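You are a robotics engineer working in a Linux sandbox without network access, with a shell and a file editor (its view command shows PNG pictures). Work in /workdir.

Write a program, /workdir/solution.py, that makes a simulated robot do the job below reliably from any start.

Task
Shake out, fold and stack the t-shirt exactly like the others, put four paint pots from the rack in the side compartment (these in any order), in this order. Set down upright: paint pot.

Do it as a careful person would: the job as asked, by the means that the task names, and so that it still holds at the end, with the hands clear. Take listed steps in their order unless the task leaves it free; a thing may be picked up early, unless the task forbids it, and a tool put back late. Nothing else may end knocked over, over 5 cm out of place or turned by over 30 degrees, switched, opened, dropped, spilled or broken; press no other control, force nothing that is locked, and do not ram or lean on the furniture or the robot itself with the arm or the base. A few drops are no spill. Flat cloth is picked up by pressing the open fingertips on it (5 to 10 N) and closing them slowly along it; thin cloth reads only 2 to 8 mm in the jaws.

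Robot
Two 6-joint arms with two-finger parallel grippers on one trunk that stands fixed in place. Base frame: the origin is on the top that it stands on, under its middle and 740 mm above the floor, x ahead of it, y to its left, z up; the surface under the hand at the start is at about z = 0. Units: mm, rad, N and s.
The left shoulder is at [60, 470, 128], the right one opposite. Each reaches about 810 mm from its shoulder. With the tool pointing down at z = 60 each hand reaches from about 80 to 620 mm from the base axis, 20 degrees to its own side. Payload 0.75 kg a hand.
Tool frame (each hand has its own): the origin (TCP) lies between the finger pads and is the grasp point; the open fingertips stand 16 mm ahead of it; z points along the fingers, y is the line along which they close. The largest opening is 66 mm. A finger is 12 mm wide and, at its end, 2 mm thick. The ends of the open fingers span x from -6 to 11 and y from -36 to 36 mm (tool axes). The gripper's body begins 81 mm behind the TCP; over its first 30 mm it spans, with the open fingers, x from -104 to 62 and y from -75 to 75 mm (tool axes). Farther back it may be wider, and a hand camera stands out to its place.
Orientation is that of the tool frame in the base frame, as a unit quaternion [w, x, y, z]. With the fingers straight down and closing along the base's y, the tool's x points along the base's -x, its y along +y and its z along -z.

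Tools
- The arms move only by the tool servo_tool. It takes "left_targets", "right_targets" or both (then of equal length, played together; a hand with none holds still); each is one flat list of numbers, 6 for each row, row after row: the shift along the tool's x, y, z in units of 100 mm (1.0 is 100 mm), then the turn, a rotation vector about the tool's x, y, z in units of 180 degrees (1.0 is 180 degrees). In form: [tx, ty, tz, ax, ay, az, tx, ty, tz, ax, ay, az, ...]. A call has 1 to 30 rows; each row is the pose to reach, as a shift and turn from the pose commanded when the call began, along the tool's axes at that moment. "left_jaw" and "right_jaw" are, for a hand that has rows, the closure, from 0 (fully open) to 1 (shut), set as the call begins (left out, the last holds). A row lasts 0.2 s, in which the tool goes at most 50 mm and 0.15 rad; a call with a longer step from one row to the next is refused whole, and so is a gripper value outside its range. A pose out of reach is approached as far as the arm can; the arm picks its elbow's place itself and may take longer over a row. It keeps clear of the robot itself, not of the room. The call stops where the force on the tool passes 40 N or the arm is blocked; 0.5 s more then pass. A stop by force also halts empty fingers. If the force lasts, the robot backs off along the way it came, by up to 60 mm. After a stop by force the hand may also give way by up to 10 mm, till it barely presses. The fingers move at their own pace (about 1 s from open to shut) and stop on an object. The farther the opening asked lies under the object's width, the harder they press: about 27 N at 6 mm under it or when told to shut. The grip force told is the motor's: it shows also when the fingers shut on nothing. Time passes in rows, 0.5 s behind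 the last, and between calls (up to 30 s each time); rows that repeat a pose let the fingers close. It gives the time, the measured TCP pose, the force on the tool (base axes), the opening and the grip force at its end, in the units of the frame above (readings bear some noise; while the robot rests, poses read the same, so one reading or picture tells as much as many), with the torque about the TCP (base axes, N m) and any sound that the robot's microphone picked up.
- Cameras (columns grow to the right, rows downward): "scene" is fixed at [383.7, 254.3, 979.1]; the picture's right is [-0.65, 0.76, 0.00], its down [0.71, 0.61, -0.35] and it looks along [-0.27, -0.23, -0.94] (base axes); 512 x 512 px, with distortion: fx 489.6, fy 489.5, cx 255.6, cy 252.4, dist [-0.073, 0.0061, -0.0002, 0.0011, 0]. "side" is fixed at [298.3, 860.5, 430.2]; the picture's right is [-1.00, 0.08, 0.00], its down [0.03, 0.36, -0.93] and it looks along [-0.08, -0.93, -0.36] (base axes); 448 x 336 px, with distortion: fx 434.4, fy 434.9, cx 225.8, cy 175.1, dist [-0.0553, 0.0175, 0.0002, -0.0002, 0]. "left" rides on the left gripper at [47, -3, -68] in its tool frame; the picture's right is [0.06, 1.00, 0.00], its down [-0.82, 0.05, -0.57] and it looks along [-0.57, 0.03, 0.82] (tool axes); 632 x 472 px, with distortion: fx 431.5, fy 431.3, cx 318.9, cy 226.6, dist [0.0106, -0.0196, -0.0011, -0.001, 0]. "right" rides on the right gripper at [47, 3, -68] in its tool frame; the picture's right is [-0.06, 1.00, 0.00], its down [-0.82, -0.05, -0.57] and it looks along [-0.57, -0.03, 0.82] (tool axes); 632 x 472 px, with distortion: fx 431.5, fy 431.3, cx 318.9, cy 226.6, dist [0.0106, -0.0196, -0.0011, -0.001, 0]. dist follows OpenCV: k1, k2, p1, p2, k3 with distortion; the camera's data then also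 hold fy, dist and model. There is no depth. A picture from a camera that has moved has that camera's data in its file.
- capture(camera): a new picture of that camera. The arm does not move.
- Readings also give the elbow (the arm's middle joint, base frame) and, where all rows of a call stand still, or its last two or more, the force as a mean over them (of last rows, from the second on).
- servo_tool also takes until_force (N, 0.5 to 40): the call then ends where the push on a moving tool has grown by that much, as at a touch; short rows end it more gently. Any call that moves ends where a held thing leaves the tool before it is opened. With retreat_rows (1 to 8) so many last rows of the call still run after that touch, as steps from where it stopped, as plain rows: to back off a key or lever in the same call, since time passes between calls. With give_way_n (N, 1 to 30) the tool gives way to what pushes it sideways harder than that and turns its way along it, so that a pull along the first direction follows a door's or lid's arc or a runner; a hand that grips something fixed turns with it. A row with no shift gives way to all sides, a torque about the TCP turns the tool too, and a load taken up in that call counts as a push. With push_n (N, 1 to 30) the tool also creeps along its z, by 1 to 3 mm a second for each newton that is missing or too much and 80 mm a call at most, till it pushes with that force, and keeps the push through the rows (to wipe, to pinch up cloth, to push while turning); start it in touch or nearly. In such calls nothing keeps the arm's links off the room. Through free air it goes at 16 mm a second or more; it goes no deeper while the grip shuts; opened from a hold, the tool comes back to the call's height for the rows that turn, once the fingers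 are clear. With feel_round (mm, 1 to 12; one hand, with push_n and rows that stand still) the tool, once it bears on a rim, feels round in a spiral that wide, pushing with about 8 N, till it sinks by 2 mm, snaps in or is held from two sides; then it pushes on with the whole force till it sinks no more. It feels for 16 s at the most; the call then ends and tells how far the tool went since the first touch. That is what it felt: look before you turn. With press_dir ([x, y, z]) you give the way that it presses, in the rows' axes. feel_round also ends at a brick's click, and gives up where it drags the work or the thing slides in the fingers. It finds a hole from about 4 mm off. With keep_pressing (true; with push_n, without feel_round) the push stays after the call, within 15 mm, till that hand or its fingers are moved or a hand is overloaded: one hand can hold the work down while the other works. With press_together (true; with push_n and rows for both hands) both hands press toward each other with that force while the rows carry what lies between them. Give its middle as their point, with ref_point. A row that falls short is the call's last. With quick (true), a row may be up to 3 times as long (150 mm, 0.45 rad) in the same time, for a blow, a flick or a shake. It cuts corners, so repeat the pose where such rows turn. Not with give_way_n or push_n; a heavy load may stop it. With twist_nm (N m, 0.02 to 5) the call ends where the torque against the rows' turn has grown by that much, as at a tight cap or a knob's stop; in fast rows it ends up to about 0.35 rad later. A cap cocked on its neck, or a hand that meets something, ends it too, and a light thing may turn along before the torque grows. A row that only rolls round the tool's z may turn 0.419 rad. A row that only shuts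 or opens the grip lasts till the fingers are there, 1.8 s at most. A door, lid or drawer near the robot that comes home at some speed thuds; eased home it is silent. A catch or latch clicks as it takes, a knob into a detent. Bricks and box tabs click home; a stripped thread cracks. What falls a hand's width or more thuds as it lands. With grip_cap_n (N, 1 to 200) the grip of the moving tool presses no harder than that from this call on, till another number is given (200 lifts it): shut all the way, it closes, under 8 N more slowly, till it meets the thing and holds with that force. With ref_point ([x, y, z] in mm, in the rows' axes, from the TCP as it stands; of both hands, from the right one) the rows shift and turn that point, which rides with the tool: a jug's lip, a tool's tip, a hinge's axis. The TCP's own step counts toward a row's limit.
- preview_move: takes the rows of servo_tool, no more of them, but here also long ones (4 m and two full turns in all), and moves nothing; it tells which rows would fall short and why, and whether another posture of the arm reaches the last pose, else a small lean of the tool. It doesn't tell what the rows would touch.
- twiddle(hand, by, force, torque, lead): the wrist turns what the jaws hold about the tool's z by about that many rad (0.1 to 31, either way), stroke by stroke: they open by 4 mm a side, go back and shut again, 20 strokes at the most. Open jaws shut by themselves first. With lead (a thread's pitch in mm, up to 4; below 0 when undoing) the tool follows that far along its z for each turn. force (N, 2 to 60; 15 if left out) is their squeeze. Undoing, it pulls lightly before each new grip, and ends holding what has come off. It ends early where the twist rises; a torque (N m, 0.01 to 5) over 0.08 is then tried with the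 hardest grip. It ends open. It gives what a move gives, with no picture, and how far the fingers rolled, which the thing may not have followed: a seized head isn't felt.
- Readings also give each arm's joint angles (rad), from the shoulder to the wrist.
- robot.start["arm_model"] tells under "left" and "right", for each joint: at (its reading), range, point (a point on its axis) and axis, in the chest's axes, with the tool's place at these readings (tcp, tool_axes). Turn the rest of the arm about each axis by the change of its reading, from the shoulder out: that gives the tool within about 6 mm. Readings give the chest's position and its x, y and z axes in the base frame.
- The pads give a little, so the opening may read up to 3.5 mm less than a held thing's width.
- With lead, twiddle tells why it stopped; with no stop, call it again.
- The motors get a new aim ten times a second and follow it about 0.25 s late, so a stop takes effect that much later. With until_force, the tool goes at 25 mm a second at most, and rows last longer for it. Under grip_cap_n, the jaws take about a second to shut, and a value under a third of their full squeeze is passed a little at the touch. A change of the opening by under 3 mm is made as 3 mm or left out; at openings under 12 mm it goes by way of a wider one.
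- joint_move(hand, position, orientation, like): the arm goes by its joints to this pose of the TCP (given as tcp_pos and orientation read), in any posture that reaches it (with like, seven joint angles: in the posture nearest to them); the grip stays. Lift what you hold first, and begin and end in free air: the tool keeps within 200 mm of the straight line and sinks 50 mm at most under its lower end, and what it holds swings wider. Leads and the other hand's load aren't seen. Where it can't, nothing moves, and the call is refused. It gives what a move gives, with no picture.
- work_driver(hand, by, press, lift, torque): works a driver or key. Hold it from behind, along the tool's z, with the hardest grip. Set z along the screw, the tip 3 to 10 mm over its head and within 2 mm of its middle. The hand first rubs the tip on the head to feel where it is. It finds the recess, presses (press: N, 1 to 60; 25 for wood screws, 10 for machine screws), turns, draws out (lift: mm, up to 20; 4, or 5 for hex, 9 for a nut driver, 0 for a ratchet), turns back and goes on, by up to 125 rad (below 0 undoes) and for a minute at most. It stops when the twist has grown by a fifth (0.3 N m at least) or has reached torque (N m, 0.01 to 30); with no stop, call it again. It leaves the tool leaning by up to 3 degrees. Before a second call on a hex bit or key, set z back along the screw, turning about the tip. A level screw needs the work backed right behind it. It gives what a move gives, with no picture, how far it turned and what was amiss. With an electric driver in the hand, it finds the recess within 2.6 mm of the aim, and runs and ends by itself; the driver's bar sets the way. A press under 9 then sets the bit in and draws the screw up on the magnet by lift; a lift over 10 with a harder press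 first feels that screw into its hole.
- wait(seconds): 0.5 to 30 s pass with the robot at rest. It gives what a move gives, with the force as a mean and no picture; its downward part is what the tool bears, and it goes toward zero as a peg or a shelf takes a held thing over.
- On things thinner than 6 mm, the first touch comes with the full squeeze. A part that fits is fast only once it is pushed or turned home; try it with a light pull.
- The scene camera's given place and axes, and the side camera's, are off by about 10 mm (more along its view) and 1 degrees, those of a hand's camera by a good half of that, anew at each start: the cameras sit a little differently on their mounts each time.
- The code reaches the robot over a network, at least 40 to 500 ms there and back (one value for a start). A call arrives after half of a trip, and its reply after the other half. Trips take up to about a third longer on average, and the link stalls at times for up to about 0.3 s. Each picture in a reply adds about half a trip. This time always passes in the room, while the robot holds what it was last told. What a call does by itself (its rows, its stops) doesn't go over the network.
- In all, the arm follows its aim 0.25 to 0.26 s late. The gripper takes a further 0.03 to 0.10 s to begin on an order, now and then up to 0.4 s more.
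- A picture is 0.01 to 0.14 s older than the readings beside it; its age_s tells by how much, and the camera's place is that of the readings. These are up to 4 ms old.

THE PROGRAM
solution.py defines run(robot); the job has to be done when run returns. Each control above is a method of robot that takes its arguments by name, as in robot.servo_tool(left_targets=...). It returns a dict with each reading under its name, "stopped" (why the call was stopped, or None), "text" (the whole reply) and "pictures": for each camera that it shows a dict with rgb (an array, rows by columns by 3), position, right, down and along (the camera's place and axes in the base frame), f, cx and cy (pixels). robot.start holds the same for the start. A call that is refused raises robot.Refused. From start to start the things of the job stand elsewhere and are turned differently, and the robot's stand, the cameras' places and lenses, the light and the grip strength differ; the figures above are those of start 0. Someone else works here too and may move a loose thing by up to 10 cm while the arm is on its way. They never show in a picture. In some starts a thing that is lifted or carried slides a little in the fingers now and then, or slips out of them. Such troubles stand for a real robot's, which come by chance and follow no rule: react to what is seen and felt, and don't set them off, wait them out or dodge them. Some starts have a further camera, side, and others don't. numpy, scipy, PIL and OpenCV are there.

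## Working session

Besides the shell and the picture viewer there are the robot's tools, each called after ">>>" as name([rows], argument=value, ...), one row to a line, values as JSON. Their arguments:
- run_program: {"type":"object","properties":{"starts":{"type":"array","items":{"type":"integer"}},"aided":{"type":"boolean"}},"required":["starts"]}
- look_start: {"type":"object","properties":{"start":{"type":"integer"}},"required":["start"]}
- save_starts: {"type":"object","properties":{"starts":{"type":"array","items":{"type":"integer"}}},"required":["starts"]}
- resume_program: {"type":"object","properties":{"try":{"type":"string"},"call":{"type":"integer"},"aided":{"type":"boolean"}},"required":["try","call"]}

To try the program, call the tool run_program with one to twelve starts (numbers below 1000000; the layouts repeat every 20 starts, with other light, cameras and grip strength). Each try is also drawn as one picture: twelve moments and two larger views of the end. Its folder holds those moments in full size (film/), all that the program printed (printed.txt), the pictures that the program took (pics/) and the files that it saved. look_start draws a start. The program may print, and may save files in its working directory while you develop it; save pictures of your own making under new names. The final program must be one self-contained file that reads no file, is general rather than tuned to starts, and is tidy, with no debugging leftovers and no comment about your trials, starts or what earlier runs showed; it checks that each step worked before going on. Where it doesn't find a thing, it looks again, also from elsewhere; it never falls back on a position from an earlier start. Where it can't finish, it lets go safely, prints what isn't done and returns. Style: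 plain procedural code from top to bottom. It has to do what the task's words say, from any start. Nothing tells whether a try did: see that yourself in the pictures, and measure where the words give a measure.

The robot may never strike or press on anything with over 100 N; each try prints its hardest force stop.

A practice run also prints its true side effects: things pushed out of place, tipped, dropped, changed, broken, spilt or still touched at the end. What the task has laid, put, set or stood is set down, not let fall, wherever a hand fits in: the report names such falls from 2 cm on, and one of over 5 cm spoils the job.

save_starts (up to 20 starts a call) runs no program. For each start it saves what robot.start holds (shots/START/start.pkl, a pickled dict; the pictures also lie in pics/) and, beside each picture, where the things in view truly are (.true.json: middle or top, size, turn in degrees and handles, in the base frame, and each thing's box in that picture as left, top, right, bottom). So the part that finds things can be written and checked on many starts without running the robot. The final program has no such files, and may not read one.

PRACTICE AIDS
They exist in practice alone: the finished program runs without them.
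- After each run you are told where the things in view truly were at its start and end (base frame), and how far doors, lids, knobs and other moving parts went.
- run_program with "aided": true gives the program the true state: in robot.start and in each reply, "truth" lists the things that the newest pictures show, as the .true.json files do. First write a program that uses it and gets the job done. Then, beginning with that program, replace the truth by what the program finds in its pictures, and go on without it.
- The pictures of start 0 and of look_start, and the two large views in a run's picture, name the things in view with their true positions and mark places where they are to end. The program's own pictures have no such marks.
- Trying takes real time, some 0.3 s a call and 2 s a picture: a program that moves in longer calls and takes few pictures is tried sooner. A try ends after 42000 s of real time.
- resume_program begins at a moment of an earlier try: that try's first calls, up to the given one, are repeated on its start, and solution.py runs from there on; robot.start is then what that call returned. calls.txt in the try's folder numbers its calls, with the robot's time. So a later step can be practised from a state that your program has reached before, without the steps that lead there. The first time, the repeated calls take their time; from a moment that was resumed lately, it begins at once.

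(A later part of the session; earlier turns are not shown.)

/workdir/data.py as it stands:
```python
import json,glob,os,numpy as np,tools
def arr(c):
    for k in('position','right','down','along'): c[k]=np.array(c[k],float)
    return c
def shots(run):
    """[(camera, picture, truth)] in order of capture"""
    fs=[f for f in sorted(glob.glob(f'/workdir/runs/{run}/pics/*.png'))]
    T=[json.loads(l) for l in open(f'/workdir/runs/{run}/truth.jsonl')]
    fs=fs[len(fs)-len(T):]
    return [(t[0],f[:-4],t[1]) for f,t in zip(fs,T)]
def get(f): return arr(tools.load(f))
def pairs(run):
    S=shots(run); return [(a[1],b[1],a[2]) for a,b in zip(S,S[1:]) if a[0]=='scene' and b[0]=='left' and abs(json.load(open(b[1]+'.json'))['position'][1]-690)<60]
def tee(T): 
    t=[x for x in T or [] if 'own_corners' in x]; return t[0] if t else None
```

>>> run_program(starts=[20,21,22,23,24,25,26,27,28,29,30,31], aided=true)

```text
start 20: the program ran to its end; ended at 648 s after 382 calls; force stops 0; side effects: none; picture: runs/032_start20/film.png
truly, at the start (base frame, mm): teal t-shirt middle [325.0, 336.0, 30.0], its own corners (two of the hem, then the upper outer ends) [[371.0, 270.0, 2.0], [352.0, 351.0, 5.0], [390.0, 394.0, 1.0], [310.0, 232.0, 1.0]], the middle of its top edge [266.0, 418.0, 9.0], 18% lying open; paint pot middle [151.0, -168.0, 30.0], turned 85.0 degrees; side compartment top [376.0, -11.0, 4.0], turned 88.0 degrees; paint pot middle [166.0, 12.0, 30.0], turned 85.0 degrees; paint pot middle [161.0, -48.0, 30.0], turned 85.0 degrees; paint pot middle [156.0, -108.0, 30.0], turned 85.0 degrees; folded t-shirt middle [374.0, -183.0, 35.0], turned 89.0 degrees; gift box middle [372.0, -136.0, 15.0], turned 88.0 degrees; folded t-shirt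 middle [368.0, -183.0, 14.0], turned 87.0 degrees; rack middle [158.0, -78.0, 5.0], turned 85.0 degrees
truly, at the end (base frame, mm): teal t-shirt middle [303.0, 274.0, 9.0], its own corners (two of the hem, then the upper outer ends) [[526.0, 395.0, 2.0], [436.0, 61.0, 11.0], [310.0, 70.0, 5.0], [276.0, 537.0, 10.0]], the middle of its top edge [222.0, 268.0, 20.0], 59% lying open; paint pot middle [423.0, -16.0, 28.0], turned -7.0 degrees; side compartment top [371.0, -16.0, 4.0], turned 88.0 degrees; paint pot middle [379.0, -2.0, 28.0], turned -7.0 degrees; paint pot middle [325.0, -1.0, 28.0], turned -7.0 degrees; paint pot middle [278.0, 2.0, 28.0], turned -7.0 degrees; folded t-shirt middle [368.0, -188.0, 35.0], turned 88.0 degrees; folded t-shirt middle [362.0, -188.0, 14.0], turned 87.0 degrees; gift box middle [366.0, -141.0, 15.0], turned 88.0 degrees

start 21: the program ran to its end; ended at 437 s after 272 calls; force stops 0; side effects: none; picture: runs/032_start21/film.png
truly, at the start (base frame, mm): teal t-shirt middle [315.0, 335.0, 30.0], its own corners (two of the hem, then the upper outer ends) [[244.0, 298.0, 2.0], [327.0, 307.0, 5.0], [364.0, 264.0, 1.0], [215.0, 364.0, 1.0]], the middle of its top edge [404.0, 383.0, 9.0], 17% lying open; paint pot middle [140.0, -189.0, 30.0], turned 91.0 degrees; side compartment top [371.0, -31.0, 4.0], turned 90.0 degrees; paint pot middle [136.0, -9.0, 30.0], turned 91.0 degrees; paint pot middle [139.0, -129.0, 30.0], turned 91.0 degrees; paint pot middle [137.0, -69.0, 30.0], turned 91.0 degrees; folded t-shirt middle [374.0, -203.0, 35.0], turned 90.0 degrees; gift box middle [370.0, -156.0, 15.0], turned 90.0 degrees; folded t-shirt middle [368.0, -204.0, 14.0], turned 89.0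 degrees; rack middle [138.0, -99.0, 5.0], turned 91.0 degrees
truly, at the end (base frame, mm): teal t-shirt middle [323.0, 249.0, 9.0], its own corners (two of the hem, then the upper outer ends) [[380.0, 58.0, 2.0], [580.0, 232.0, 1.0], [307.0, 530.0, 5.0], [351.0, 103.0, 21.0]], the middle of its top edge [231.0, 312.0, 3.0], 61% lying open; paint pot middle [413.0, -28.0, 28.0], turned 0.0 degrees; side compartment top [371.0, -30.0, 4.0], turned 90.0 degrees; paint pot middle [365.0, -27.0, 28.0], turned 0.0 degrees; paint pot middle [312.0, -27.0, 28.0], turned 1.0 degrees; paint pot middle [262.0, -29.0, 28.0], turned 1.0 degrees; folded t-shirt middle [374.0, -203.0, 35.0], turned 90.0 degrees; folded t-shirt middle [368.0, -204.0, 14.0], turned 89.0 degrees; gift box middle [370.0, -156.0, 15.0], turned 90.0 degrees; rack middle [138.0, -103.0, 5.0], turned 91.0 degrees

start 22: the program ran to its end; ended at 472 s after 234 calls; force stops 0; side effects: none; picture: runs/032_start22/film.png
truly, at the start (base frame, mm): teal t-shirt middle [324.0, 345.0, 30.0], its own corners (two of the hem, then the upper outer ends) [[391.0, 390.0, 2.0], [310.0, 372.0, 5.0], [268.0, 411.0, 1.0], [427.0, 328.0, 1.0]], the middle of its top edge [241.0, 288.0, 9.0], 17% lying open; paint pot middle [150.0, -110.0, 30.0], turned 89.0 degrees; side compartment top [358.0, -20.0, 4.0], turned 89.0 degrees; paint pot middle [151.0, -50.0, 30.0], turned 89.0 degrees; paint pot middle [148.0, -170.0, 30.0], turned 89.0 degrees; paint pot middle [153.0, 10.0, 30.0], turned 89.0 degrees; gift box middle [356.0, -145.0, 15.0], turned 89.0 degrees; folded t-shirt middle [359.0, -192.0, 35.0], turned 90.0 degrees; rack middle [150.0, -80.0, 5.0], turned 89.0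 degrees; folded t-shirt middle [353.0, -193.0, 14.0], turned 88.0 degrees
truly, at the end (base frame, mm): teal t-shirt middle [412.0, -188.0, 59.0], its own corners (two of the hem, then the upper outer ends) [[262.0, -201.0, 47.0], [260.0, -91.0, 43.0], [408.0, -229.0, 56.0], [497.0, -176.0, 28.0]], the middle of its top edge [489.0, -155.0, 56.0], 29% lying open; paint pot middle [405.0, -21.0, 28.0], turned -2.0 degrees; side compartment top [358.0, -20.0, 4.0], turned 89.0 degrees; paint pot middle [353.0, -21.0, 28.0], turned -2.0 degrees; paint pot middle [304.0, -18.0, 28.0], turned -4.0 degrees; paint pot middle [254.0, -21.0, 28.0], turned -3.0 degrees; folded t-shirt middle [359.0, -192.0, 35.0], turned 90.0 degrees; folded t-shirt middle [353.0, -193.0, 14.0], turned 88.0 degrees; gift box middle [356.0, -145.0, 15.0], turned 89.0 degrees

start 23: the program ran to its end; ended at 504 s after 279 calls; force stops 0; side effects: none; picture: runs/032_start23/film.png
truly, at the start (base frame, mm): teal t-shirt middle [314.0, 343.0, 30.0], its own corners (two of the hem, then the upper outer ends) [[260.0, 403.0, 2.0], [290.0, 325.0, 5.0], [258.0, 278.0, 1.0], [316.0, 448.0, 1.0]], the middle of its top edge [383.0, 269.0, 9.0], 18% lying open; paint pot middle [150.0, -123.0, 30.0], turned 88.0 degrees; side compartment top [370.0, -28.0, 4.0], turned 91.0 degrees; paint pot middle [152.0, -63.0, 30.0], turned 88.0 degrees; paint pot middle [147.0, -182.0, 30.0], turned 88.0 degrees; paint pot middle [155.0, -3.0, 30.0], turned 88.0 degrees; folded t-shirt middle [378.0, -200.0, 35.0], turned 92.0 degrees; gift box middle [373.0, -153.0, 15.0], turned 91.0 degrees; folded t-shirt middle [370.0, -203.0, 14.0], turned 90.0 degrees; rack middle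 [151.0, -93.0, 5.0], turned 88.0 degrees
truly, at the end (base frame, mm): teal t-shirt middle [320.0, 257.0, 10.0], its own corners (two of the hem, then the upper outer ends) [[582.0, 265.0, -1.0], [400.0, 65.0, 1.0], [328.0, 48.0, 22.0], [290.0, 548.0, 5.0]], the middle of its top edge [219.0, 301.0, 2.0], 62% lying open; paint pot middle [420.0, -29.0, 28.0], turned -4.0 degrees; side compartment top [367.0, -33.0, 4.0], turned 91.0 degrees; paint pot middle [370.0, -31.0, 28.0], turned -2.0 degrees; paint pot middle [320.0, -31.0, 28.0], turned -2.0 degrees; paint pot middle [272.0, -33.0, 28.0], turned -2.0 degrees; folded t-shirt middle [374.0, -205.0, 35.0], turned 92.0 degrees; folded t-shirt middle [367.0, -208.0, 14.0], turned 90.0 degrees; gift box middle [370.0, -158.0, 15.0], turned 91.0 degrees; rack middle [150.0, -103.0, 5.0], turned 88.0 degrees

start 24: the program ran to its end; ended at 1138 s after 636 calls; force stops 0; side effects: none; picture: runs/032_start24/film.png
truly, at the start (base frame, mm): teal t-shirt middle [325.0, 335.0, 30.0], its own corners (two of the hem, then the upper outer ends) [[365.0, 266.0, 2.0], [353.0, 348.0, 5.0], [394.0, 387.0, 1.0], [301.0, 234.0, 1.0]], the middle of its top edge [273.0, 422.0, 9.0], 17% lying open; paint pot middle [136.0, -56.0, 30.0], turned 92.0 degrees; side compartment top [358.0, -6.0, 4.0], turned 96.0 degrees; paint pot middle [138.0, -116.0, 30.0], turned 92.0 degrees; paint pot middle [134.0, 4.0, 30.0], turned 92.0 degrees; paint pot middle [140.0, -176.0, 30.0], turned 92.0 degrees; folded t-shirt middle [379.0, -177.0, 35.0], turned 96.0 degrees; gift box middle [370.0, -131.0, 15.0], turned 96.0 degrees; folded t-shirt middle [369.0, -184.0, 14.0], turned 95.0 degrees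; rack middle [137.0, -86.0, 5.0], turned 92.0 degrees
truly, at the end (base frame, mm): teal t-shirt middle [322.0, 257.0, 10.0], its own corners (two of the hem, then the upper outer ends) [[407.0, 301.0, 1.0], [434.0, 83.0, 2.0], [311.0, 54.0, 13.0], [302.0, 534.0, 2.0]], the middle of its top edge [203.0, 296.0, 2.0], 60% lying open; paint pot middle [403.0, -26.0, 28.0], turned 8.0 degrees; side compartment top [364.0, -33.0, 4.0], turned 95.0 degrees; paint pot middle [356.0, -30.0, 28.0], turned 7.0 degrees; paint pot middle [307.0, -34.0, 28.0], turned 8.0 degrees; paint pot middle [259.0, -37.0, 28.0], turned 7.0 degrees; folded t-shirt middle [383.0, -203.0, 35.0], turned 96.0 degrees; folded t-shirt middle [374.0, -209.0, 14.0], turned 95.0 degrees; gift box middle [375.0, -157.0, 15.0], turned 95.0 degrees

start 25: the program ran to its end; ended at 512 s after 310 calls; force stops 0; side effects: none; picture: runs/032_start25/film.png
truly, at the start (base frame, mm): teal t-shirt middle [324.0, 345.0, 30.0], its own corners (two of the hem, then the upper outer ends) [[391.0, 389.0, 2.0], [310.0, 372.0, 5.0], [268.0, 411.0, 1.0], [427.0, 327.0, 1.0]], the middle of its top edge [240.0, 289.0, 9.0], 17% lying open; paint pot middle [154.0, -123.0, 30.0], turned 96.0 degrees; side compartment top [365.0, 5.0, 4.0], turned 90.0 degrees; paint pot middle [159.0, -182.0, 30.0], turned 96.0 degrees; paint pot middle [148.0, -63.0, 30.0], turned 96.0 degrees; paint pot middle [142.0, -3.0, 30.0], turned 96.0 degrees; folded t-shirt middle [369.0, -167.0, 35.0], turned 91.0 degrees; gift box middle [365.0, -120.0, 15.0], turned 90.0 degrees; folded t-shirt middle [363.0, -169.0, 14.0], turned 89.0 degrees; rack middle [151.0, -93.0, 5.0], turned 96.0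 degrees
truly, at the end (base frame, mm): teal t-shirt middle [327.0, 253.0, 9.0], its own corners (two of the hem, then the upper outer ends) [[485.0, 294.0, 2.0], [424.0, 74.0, 2.0], [309.0, 55.0, 13.0], [314.0, 539.0, 9.0]], the middle of its top edge [221.0, 298.0, 3.0], 61% lying open; paint pot middle [413.0, 1.0, 28.0], turned 8.0 degrees; side compartment top [373.0, -3.0, 4.0], turned 88.0 degrees; paint pot middle [362.0, 2.0, 28.0], turned 7.0 degrees; paint pot middle [312.0, 3.0, 28.0], turned 7.0 degrees; paint pot middle [265.0, 6.0, 28.0], turned 7.0 degrees; folded t-shirt middle [372.0, -175.0, 35.0], turned 89.0 degrees; folded t-shirt middle [366.0, -175.0, 14.0], turned 88.0 degrees; gift box middle [370.0, -128.0, 15.0], turned 88.0 degrees; rack middle [146.0, -101.0, 5.0], turned 96.0 degrees

start 26: the program ran to its end; ended at 924 s after 505 calls; force stops 0; side effects: none; picture: runs/032_start26/film.png
truly, at the start (base frame, mm): teal t-shirt middle [318.0, 334.0, 30.0], its own corners (two of the hem, then the upper outer ends) [[272.0, 268.0, 2.0], [341.0, 314.0, 5.0], [394.0, 293.0, 1.0], [216.0, 312.0, 1.0]], the middle of its top edge [374.0, 418.0, 9.0], 17% lying open; paint pot middle [138.0, -172.0, 30.0], turned 87.0 degrees; side compartment top [362.0, -26.0, 4.0], turned 89.0 degrees; paint pot middle [148.0, 8.0, 30.0], turned 87.0 degrees; paint pot middle [145.0, -52.0, 30.0], turned 87.0 degrees; paint pot middle [141.0, -112.0, 30.0], turned 87.0 degrees; gift box middle [360.0, -152.0, 15.0], turned 89.0 degrees; folded t-shirt middle [362.0, -199.0, 35.0], turned 89.0 degrees; folded t-shirt middle [357.0, -199.0, 14.0], turned 88.0 degrees; rack middle [143.0, -82.0, 5.0], turned 87.0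 degrees
truly, at the end (base frame, mm): teal t-shirt middle [272.0, 567.0, 24.0], its own corners (two of the hem, then the upper outer ends) [[190.0, 448.0, 20.0], [259.0, 440.0, 27.0], [287.0, 575.0, 57.0], [329.0, 557.0, 1.0]], the middle of its top edge [336.0, 623.0, 11.0], 24% lying open; paint pot middle [405.0, -27.0, 28.0], turned -6.0 degrees; side compartment top [362.0, -26.0, 4.0], turned 89.0 degrees; paint pot middle [356.0, -24.0, 28.0], turned -4.0 degrees; paint pot middle [305.0, -25.0, 28.0], turned -5.0 degrees; paint pot middle [255.0, -25.0, 28.0], turned -5.0 degrees; folded t-shirt middle [363.0, -198.0, 35.0], turned 89.0 degrees; folded t-shirt middle [357.0, -199.0, 14.0], turned 88.0 degrees; gift box middle [360.0, -152.0, 15.0], turned 89.0 degrees

start 27: the program ran to its end; ended at 1038 s after 583 calls; force stops 0; side effects: none; picture: runs/032_start27/film.png
truly, at the start (base frame, mm): teal t-shirt middle [317.0, 334.0, 30.0], its own corners (two of the hem, then the upper outer ends) [[256.0, 281.0, 2.0], [334.0, 309.0, 5.0], [381.0, 277.0, 1.0], [212.0, 337.0, 1.0]], the middle of its top edge [391.0, 402.0, 9.0], 17% lying open; paint pot middle [150.0, -54.0, 30.0], turned 91.0 degrees; side compartment top [365.0, -19.0, 4.0], turned 87.0 degrees; paint pot middle [152.0, -174.0, 30.0], turned 91.0 degrees; paint pot middle [149.0, 6.0, 30.0], turned 91.0 degrees; paint pot middle [151.0, -114.0, 30.0], turned 91.0 degrees; folded t-shirt middle [360.0, -191.0, 35.0], turned 88.0 degrees; gift box middle [359.0, -144.0, 15.0], turned 87.0 degrees; folded t-shirt middle [354.0, -191.0, 14.0], turned 87.0 degrees; rack middle [150.0, -84.0, 5.0], turned 91.0 degrees
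truly, at the end (base frame, mm): teal t-shirt middle [321.0, 256.0, 10.0], its own corners (two of the hem, then the upper outer ends) [[573.0, 257.0, -3.0], [401.0, 153.0, 1.0], [349.0, 76.0, 9.0], [288.0, 537.0, 2.0]], the middle of its top edge [204.0, 280.0, 2.0], 62% lying open; paint pot middle [406.0, -21.0, 28.0], turned -2.0 degrees; side compartment top [365.0, -19.0, 4.0], turned 87.0 degrees; paint pot middle [357.0, -18.0, 28.0], turned -2.0 degrees; paint pot middle [306.0, -21.0, 28.0], turned -2.0 degrees; paint pot middle [254.0, -21.0, 28.0], turned -2.0 degrees; folded t-shirt middle [360.0, -191.0, 35.0], turned 88.0 degrees; folded t-shirt middle [354.0, -191.0, 14.0], turned 87.0 degrees; gift box middle [359.0, -144.0, 15.0], turned 87.0 degrees

start 28: the program ran to its end; ended at 424 s after 225 calls; force stops 0; side effects: none; picture: runs/032_start28/film.png
truly, at the start (base frame, mm): teal t-shirt middle [314.0, 337.0, 30.0], its own corners (two of the hem, then the upper outer ends) [[234.0, 328.0, 2.0], [314.0, 307.0, 5.0], [334.0, 253.0, 1.0], [230.0, 400.0, 1.0]], the middle of its top edge [414.0, 350.0, 9.0], 17% lying open; paint pot middle [137.0, -183.0, 30.0], turned 83.0 degrees; side compartment top [370.0, -28.0, 4.0], turned 89.0 degrees; paint pot middle [144.0, -124.0, 30.0], turned 83.0 degrees; paint pot middle [151.0, -64.0, 30.0], turned 83.0 degrees; paint pot middle [158.0, -4.0, 30.0], turned 83.0 degrees; folded t-shirt middle [370.0, -200.0, 35.0], turned 89.0 degrees; gift box middle [367.0, -154.0, 15.0], turned 89.0 degrees; folded t-shirt middle [364.0, -201.0, 14.0], turned 88.0 degrees; rack middle [147.0, -94.0, 5.0], turned 83.0 degrees
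truly, at the end (base frame, mm): teal t-shirt middle [370.0, -193.0, 60.0], its own corners (two of the hem, then the upper outer ends) [[277.0, -194.0, 47.0], [265.0, -151.0, 47.0], [338.0, -213.0, 54.0], [361.0, -156.0, 50.0]], the middle of its top edge [245.0, -193.0, 42.0], 27% lying open; paint pot middle [414.0, -30.0, 28.0], turned -8.0 degrees; side compartment top [370.0, -28.0, 4.0], turned 89.0 degrees; paint pot middle [365.0, -30.0, 28.0], turned -8.0 degrees; paint pot middle [312.0, -29.0, 28.0], turned -10.0 degrees; paint pot middle [264.0, -27.0, 28.0], turned -9.0 degrees; folded t-shirt middle [370.0, -200.0, 35.0], turned 89.0 degrees; folded t-shirt middle [364.0, -201.0, 14.0], turned 88.0 degrees; gift box middle [367.0, -154.0, 15.0], turned 89.0 degrees; rack middle [149.0, -100.0, 5.0], turned 82.0 degrees

start 29: the program ran to its end; ended at 1512 s after 977 calls; force stops 0; side effects: none; picture: runs/032_start29/film.png
truly, at the start (base frame, mm): teal t-shirt middle [321.0, 333.0, 30.0], its own corners (two of the hem, then the upper outer ends) [[308.0, 254.0, 2.0], [351.0, 325.0, 5.0], [407.0, 330.0, 1.0], [238.0, 270.0, 1.0]], the middle of its top edge [336.0, 433.0, 9.0], 17% lying open; paint pot middle [154.0, -110.0, 30.0], turned 91.0 degrees; side compartment top [355.0, 2.0, 4.0], turned 91.0 degrees; paint pot middle [155.0, -170.0, 30.0], turned 91.0 degrees; paint pot middle [153.0, 10.0, 30.0], turned 91.0 degrees; paint pot middle [153.0, -50.0, 30.0], turned 91.0 degrees; folded t-shirt middle [363.0, -169.0, 35.0], turned 92.0 degrees; gift box middle [358.0, -123.0, 15.0], turned 91.0 degrees; folded t-shirt middle [356.0, -173.0, 14.0], turned 91.0 degrees; rack middle [154.0, -80.0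, 5.0], turned 91.0 degrees
truly, at the end (base frame, mm): teal t-shirt middle [243.0, 367.0, 15.0], its own corners (two of the hem, then the upper outer ends) [[306.0, 582.0, 2.0], [362.0, 481.0, 7.0], [175.0, 228.0, 7.0], [190.0, 266.0, 45.0]], the middle of its top edge [181.0, 245.0, 22.0], 36% lying open; paint pot middle [404.0, 7.0, 28.0], turned 2.0 degrees; side compartment top [361.0, 6.0, 4.0], turned 93.0 degrees; paint pot middle [357.0, 4.0, 28.0], turned 3.0 degrees; paint pot middle [306.0, 2.0, 28.0], turned 8.0 degrees; paint pot middle [255.0, 10.0, 28.0], turned 4.0 degrees; folded t-shirt middle [374.0, -165.0, 35.0], turned 94.0 degrees; folded t-shirt middle [365.0, -170.0, 14.0], turned 92.0 degrees; gift box middle [368.0, -119.0, 15.0], turned 93.0 degrees

start 30: the program ran to its end; ended at 805 s after 391 calls; force stops 0; side effects: none; picture: runs/032_start30/film.png
truly, at the start (base frame, mm): teal t-shirt middle [326.0, 336.0, 30.0], its own corners (two of the hem, then the upper outer ends) [[373.0, 271.0, 2.0], [352.0, 351.0, 5.0], [389.0, 395.0, 1.0], [312.0, 232.0, 1.0]], the middle of its top edge [265.0, 417.0, 9.0], 18% lying open; paint pot middle [154.0, -9.0, 30.0], turned 93.0 degrees; side compartment top [378.0, -8.0, 4.0], turned 90.0 degrees; paint pot middle [157.0, -69.0, 30.0], turned 93.0 degrees; paint pot middle [163.0, -189.0, 30.0], turned 93.0 degrees; paint pot middle [160.0, -129.0, 30.0], turned 93.0 degrees; folded t-shirt middle [383.0, -180.0, 35.0], turned 91.0 degrees; gift box middle [379.0, -133.0, 15.0], turned 90.0 degrees; folded t-shirt middle [376.0, -183.0, 14.0], turned 90.0 degrees; rack middle [158.0, -99.0, 5.0], turned 93.0 degrees
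truly, at the end (base frame, mm): teal t-shirt middle [364.0, 292.0, 6.0], its own corners (two of the hem, then the upper outer ends) [[397.0, 475.0, 2.0], [402.0, 159.0, 3.0], [339.0, 91.0, 6.0], [257.0, 545.0, 3.0]], the middle of its top edge [176.0, 273.0, 2.0], 70% lying open; paint pot middle [430.0, -11.0, 28.0], turned 7.0 degrees; side compartment top [372.0, -16.0, 4.0], turned 91.0 degrees; paint pot middle [379.0, -8.0, 28.0], turned 5.0 degrees; paint pot middle [330.0, -9.0, 28.0], turned 6.0 degrees; paint pot middle [278.0, -11.0, 28.0], turned 4.0 degrees; folded t-shirt middle [377.0, -188.0, 35.0], turned 91.0 degrees; folded t-shirt middle [371.0, -190.0, 14.0], turned 90.0 degrees; gift box middle [373.0, -141.0, 15.0], turned 91.0 degrees; rack middle [156.0, -105.0, 5.0], turned 93.0 degrees

start 31: the program ran to its end; ended at 457 s after 265 calls; force stops 0; side effects: none; picture: runs/032_start31/film.png
truly, at the start (base frame, mm): teal t-shirt middle [325.0, 344.0, 30.0], its own corners (two of the hem, then the upper outer ends) [[399.0, 375.0, 2.0], [316.0, 373.0, 5.0], [282.0, 419.0, 1.0], [423.0, 308.0, 1.0]], the middle of its top edge [233.0, 304.0, 9.0], 17% lying open; paint pot middle [155.0, -170.0, 30.0], turned 90.0 degrees; side compartment top [380.0, -23.0, 4.0], turned 89.0 degrees; paint pot middle [155.0, 10.0, 30.0], turned 90.0 degrees; paint pot middle [155.0, -50.0, 30.0], turned 90.0 degrees; paint pot middle [155.0, -110.0, 30.0], turned 90.0 degrees; folded t-shirt middle [381.0, -195.0, 35.0], turned 90.0 degrees; gift box middle [378.0, -148.0, 15.0], turned 89.0 degrees; folded t-shirt middle [375.0, -196.0, 14.0], turned 88.0 degrees; rack middle [155.0, -80.0, 5.0], turned 90.0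 degrees
truly, at the end (base frame, mm): teal t-shirt middle [400.0, -176.0, 60.0], its own corners (two of the hem, then the upper outer ends) [[366.0, -173.0, 51.0], [348.0, -166.0, 59.0], [382.0, -198.0, 58.0], [358.0, -135.0, 47.0]], the middle of its top edge [254.0, -163.0, 43.0], 29% lying open; paint pot middle [427.0, -18.0, 28.0], turned -3.0 degrees; side compartment top [380.0, -23.0, 4.0], turned 89.0 degrees; paint pot middle [376.0, -20.0, 28.0], turned -2.0 degrees; paint pot middle [328.0, -20.0, 28.0], turned -1.0 degrees; paint pot middle [279.0, -20.0, 28.0], turned -2.0 degrees; folded t-shirt middle [380.0, -195.0, 35.0], turned 90.0 degrees; folded t-shirt middle [375.0, -196.0, 14.0], turned 88.0 degrees; gift box middle [378.0, -148.0, 15.0], turned 89.0 degrees
```

```bash
cd /workdir; sed -i "s/m=re.match(r'ROUND (.\*?) (\\\\d\\\\.\\\\d+)',txt); lab=.*/lab=txt.replace('ROUND ','').replace('by the sleeves','D').replace('by sleeve +1','C').replace('by sleeve -1','B').strip()[:4]/" ov.py && grep -n "lab=" ov.py | cut -c1-200; W=9 python ov.py 032 20 21 22 23 25 28 31
```

```text
26:            lab=txt.replace('ROUND ','').replace('by the sleeves','D').replace('by sleeve +1','C').replace('by sleeve -1','B').strip()[:4]
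```

View /workdir/v/a.png

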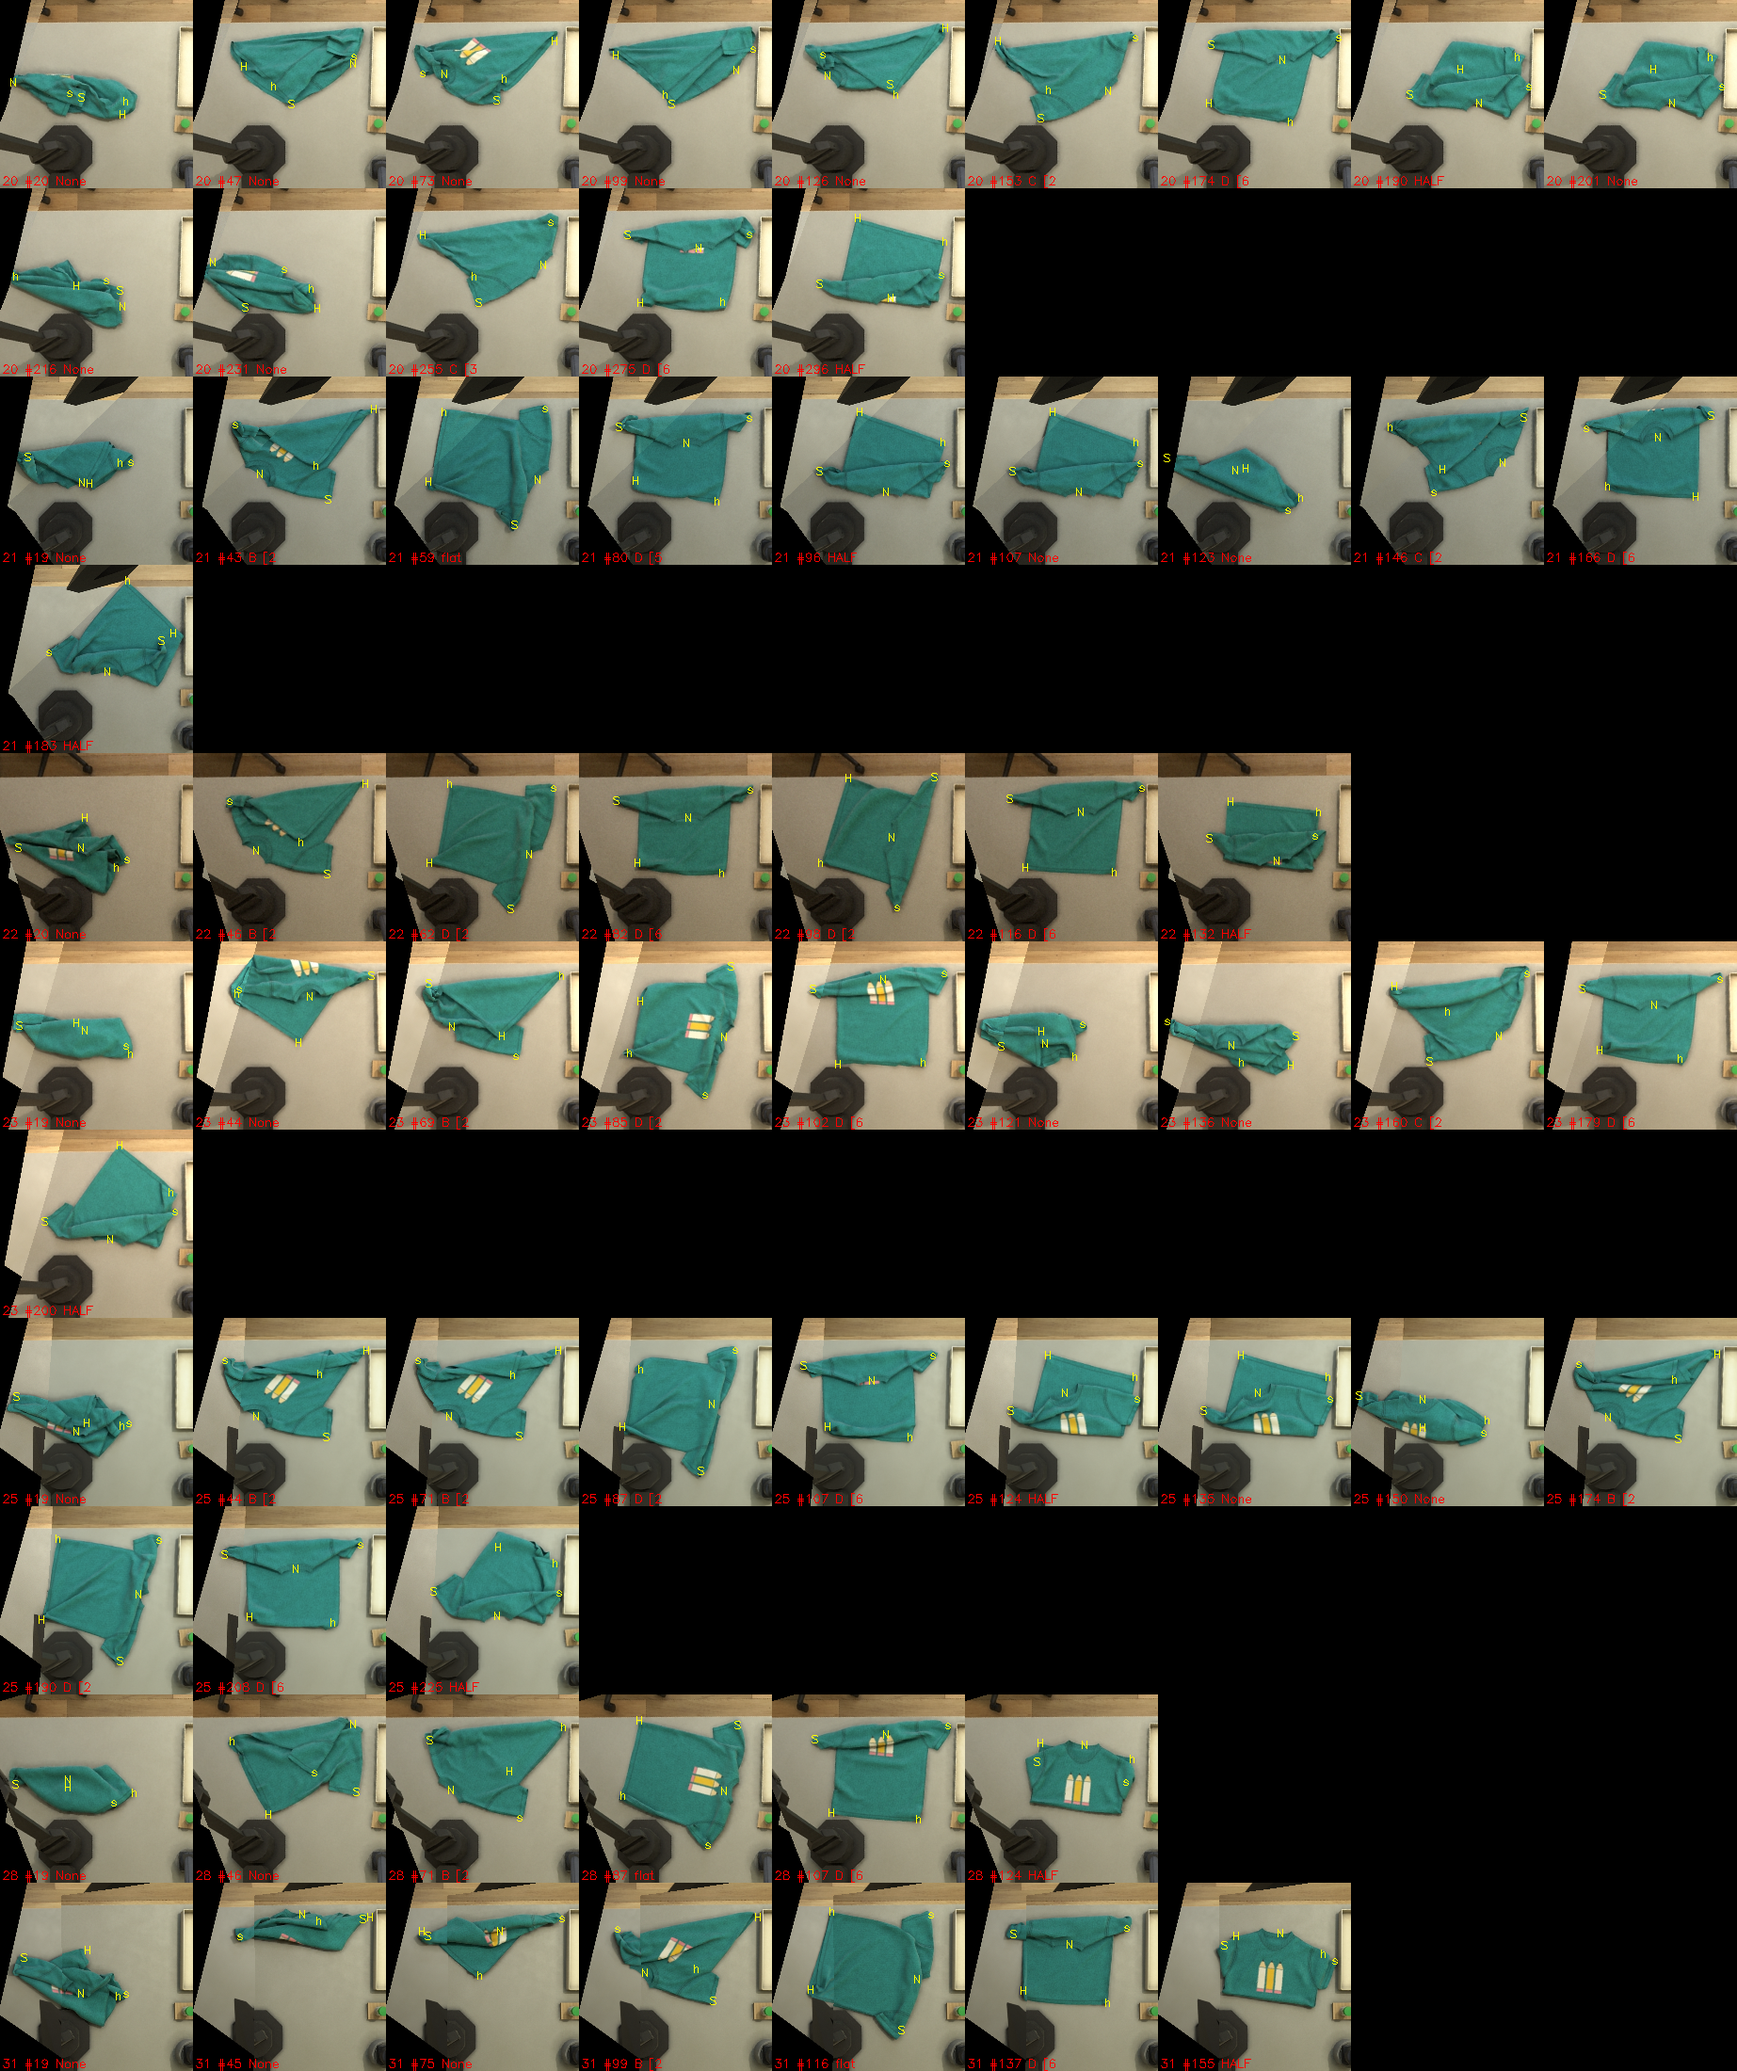

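```bash
cd /workdir && W=12 python ov.py 032 24 26 27 29 30 && cp v/a.png v/b.png; for i in 20 21 22 23 24 25 26 27 28 29 30 31; do echo "== $i: $(grep -E "SETBACK|MISSED|short|RECOVER" runs/032_start$i/log.txt | cut -c1-62 | sed 's/SETBACK //; s/stopped in row [0-9]* //' | sort | uniq -c | tr -s ' ' | tr '\n' ';')"; done
```

```text
== 20:  1 MISSED ['left']; 2 the shirt was not folded in half;
== 21:  2 the shirt was not folded in half;
== 22:  1 MISSED ['right'];
== 23:  1 MISSED ['right']; 1 the shirt slipped from the fingers; 1 the shirt was not folded in half;
== 24:  3 MISSED ['left']; 1 the fingers did not catch the cloth; 1 the shirt was not folded in half; 1 the shirt would not lie open;
== 25:  2 MISSED ['left']; 1 the fingers did not catch the cloth; 2 the shirt was not folded in half;
== 26:  2 MISSED ['left']; 1 the shirt slipped from the fingers; 1 the shirt would not lie open;
== 27:  1 MISSED ['left']; 2 the shirt was not folded in half;
== 28: 
== 29:  8 MISSED ['left']; 42 MISSED ['right']; 23 the fingers did not catch the cloth; 2 the shirt would not lie open;
== 30:  2 the shirt was not folded in half;
== 31: 
```

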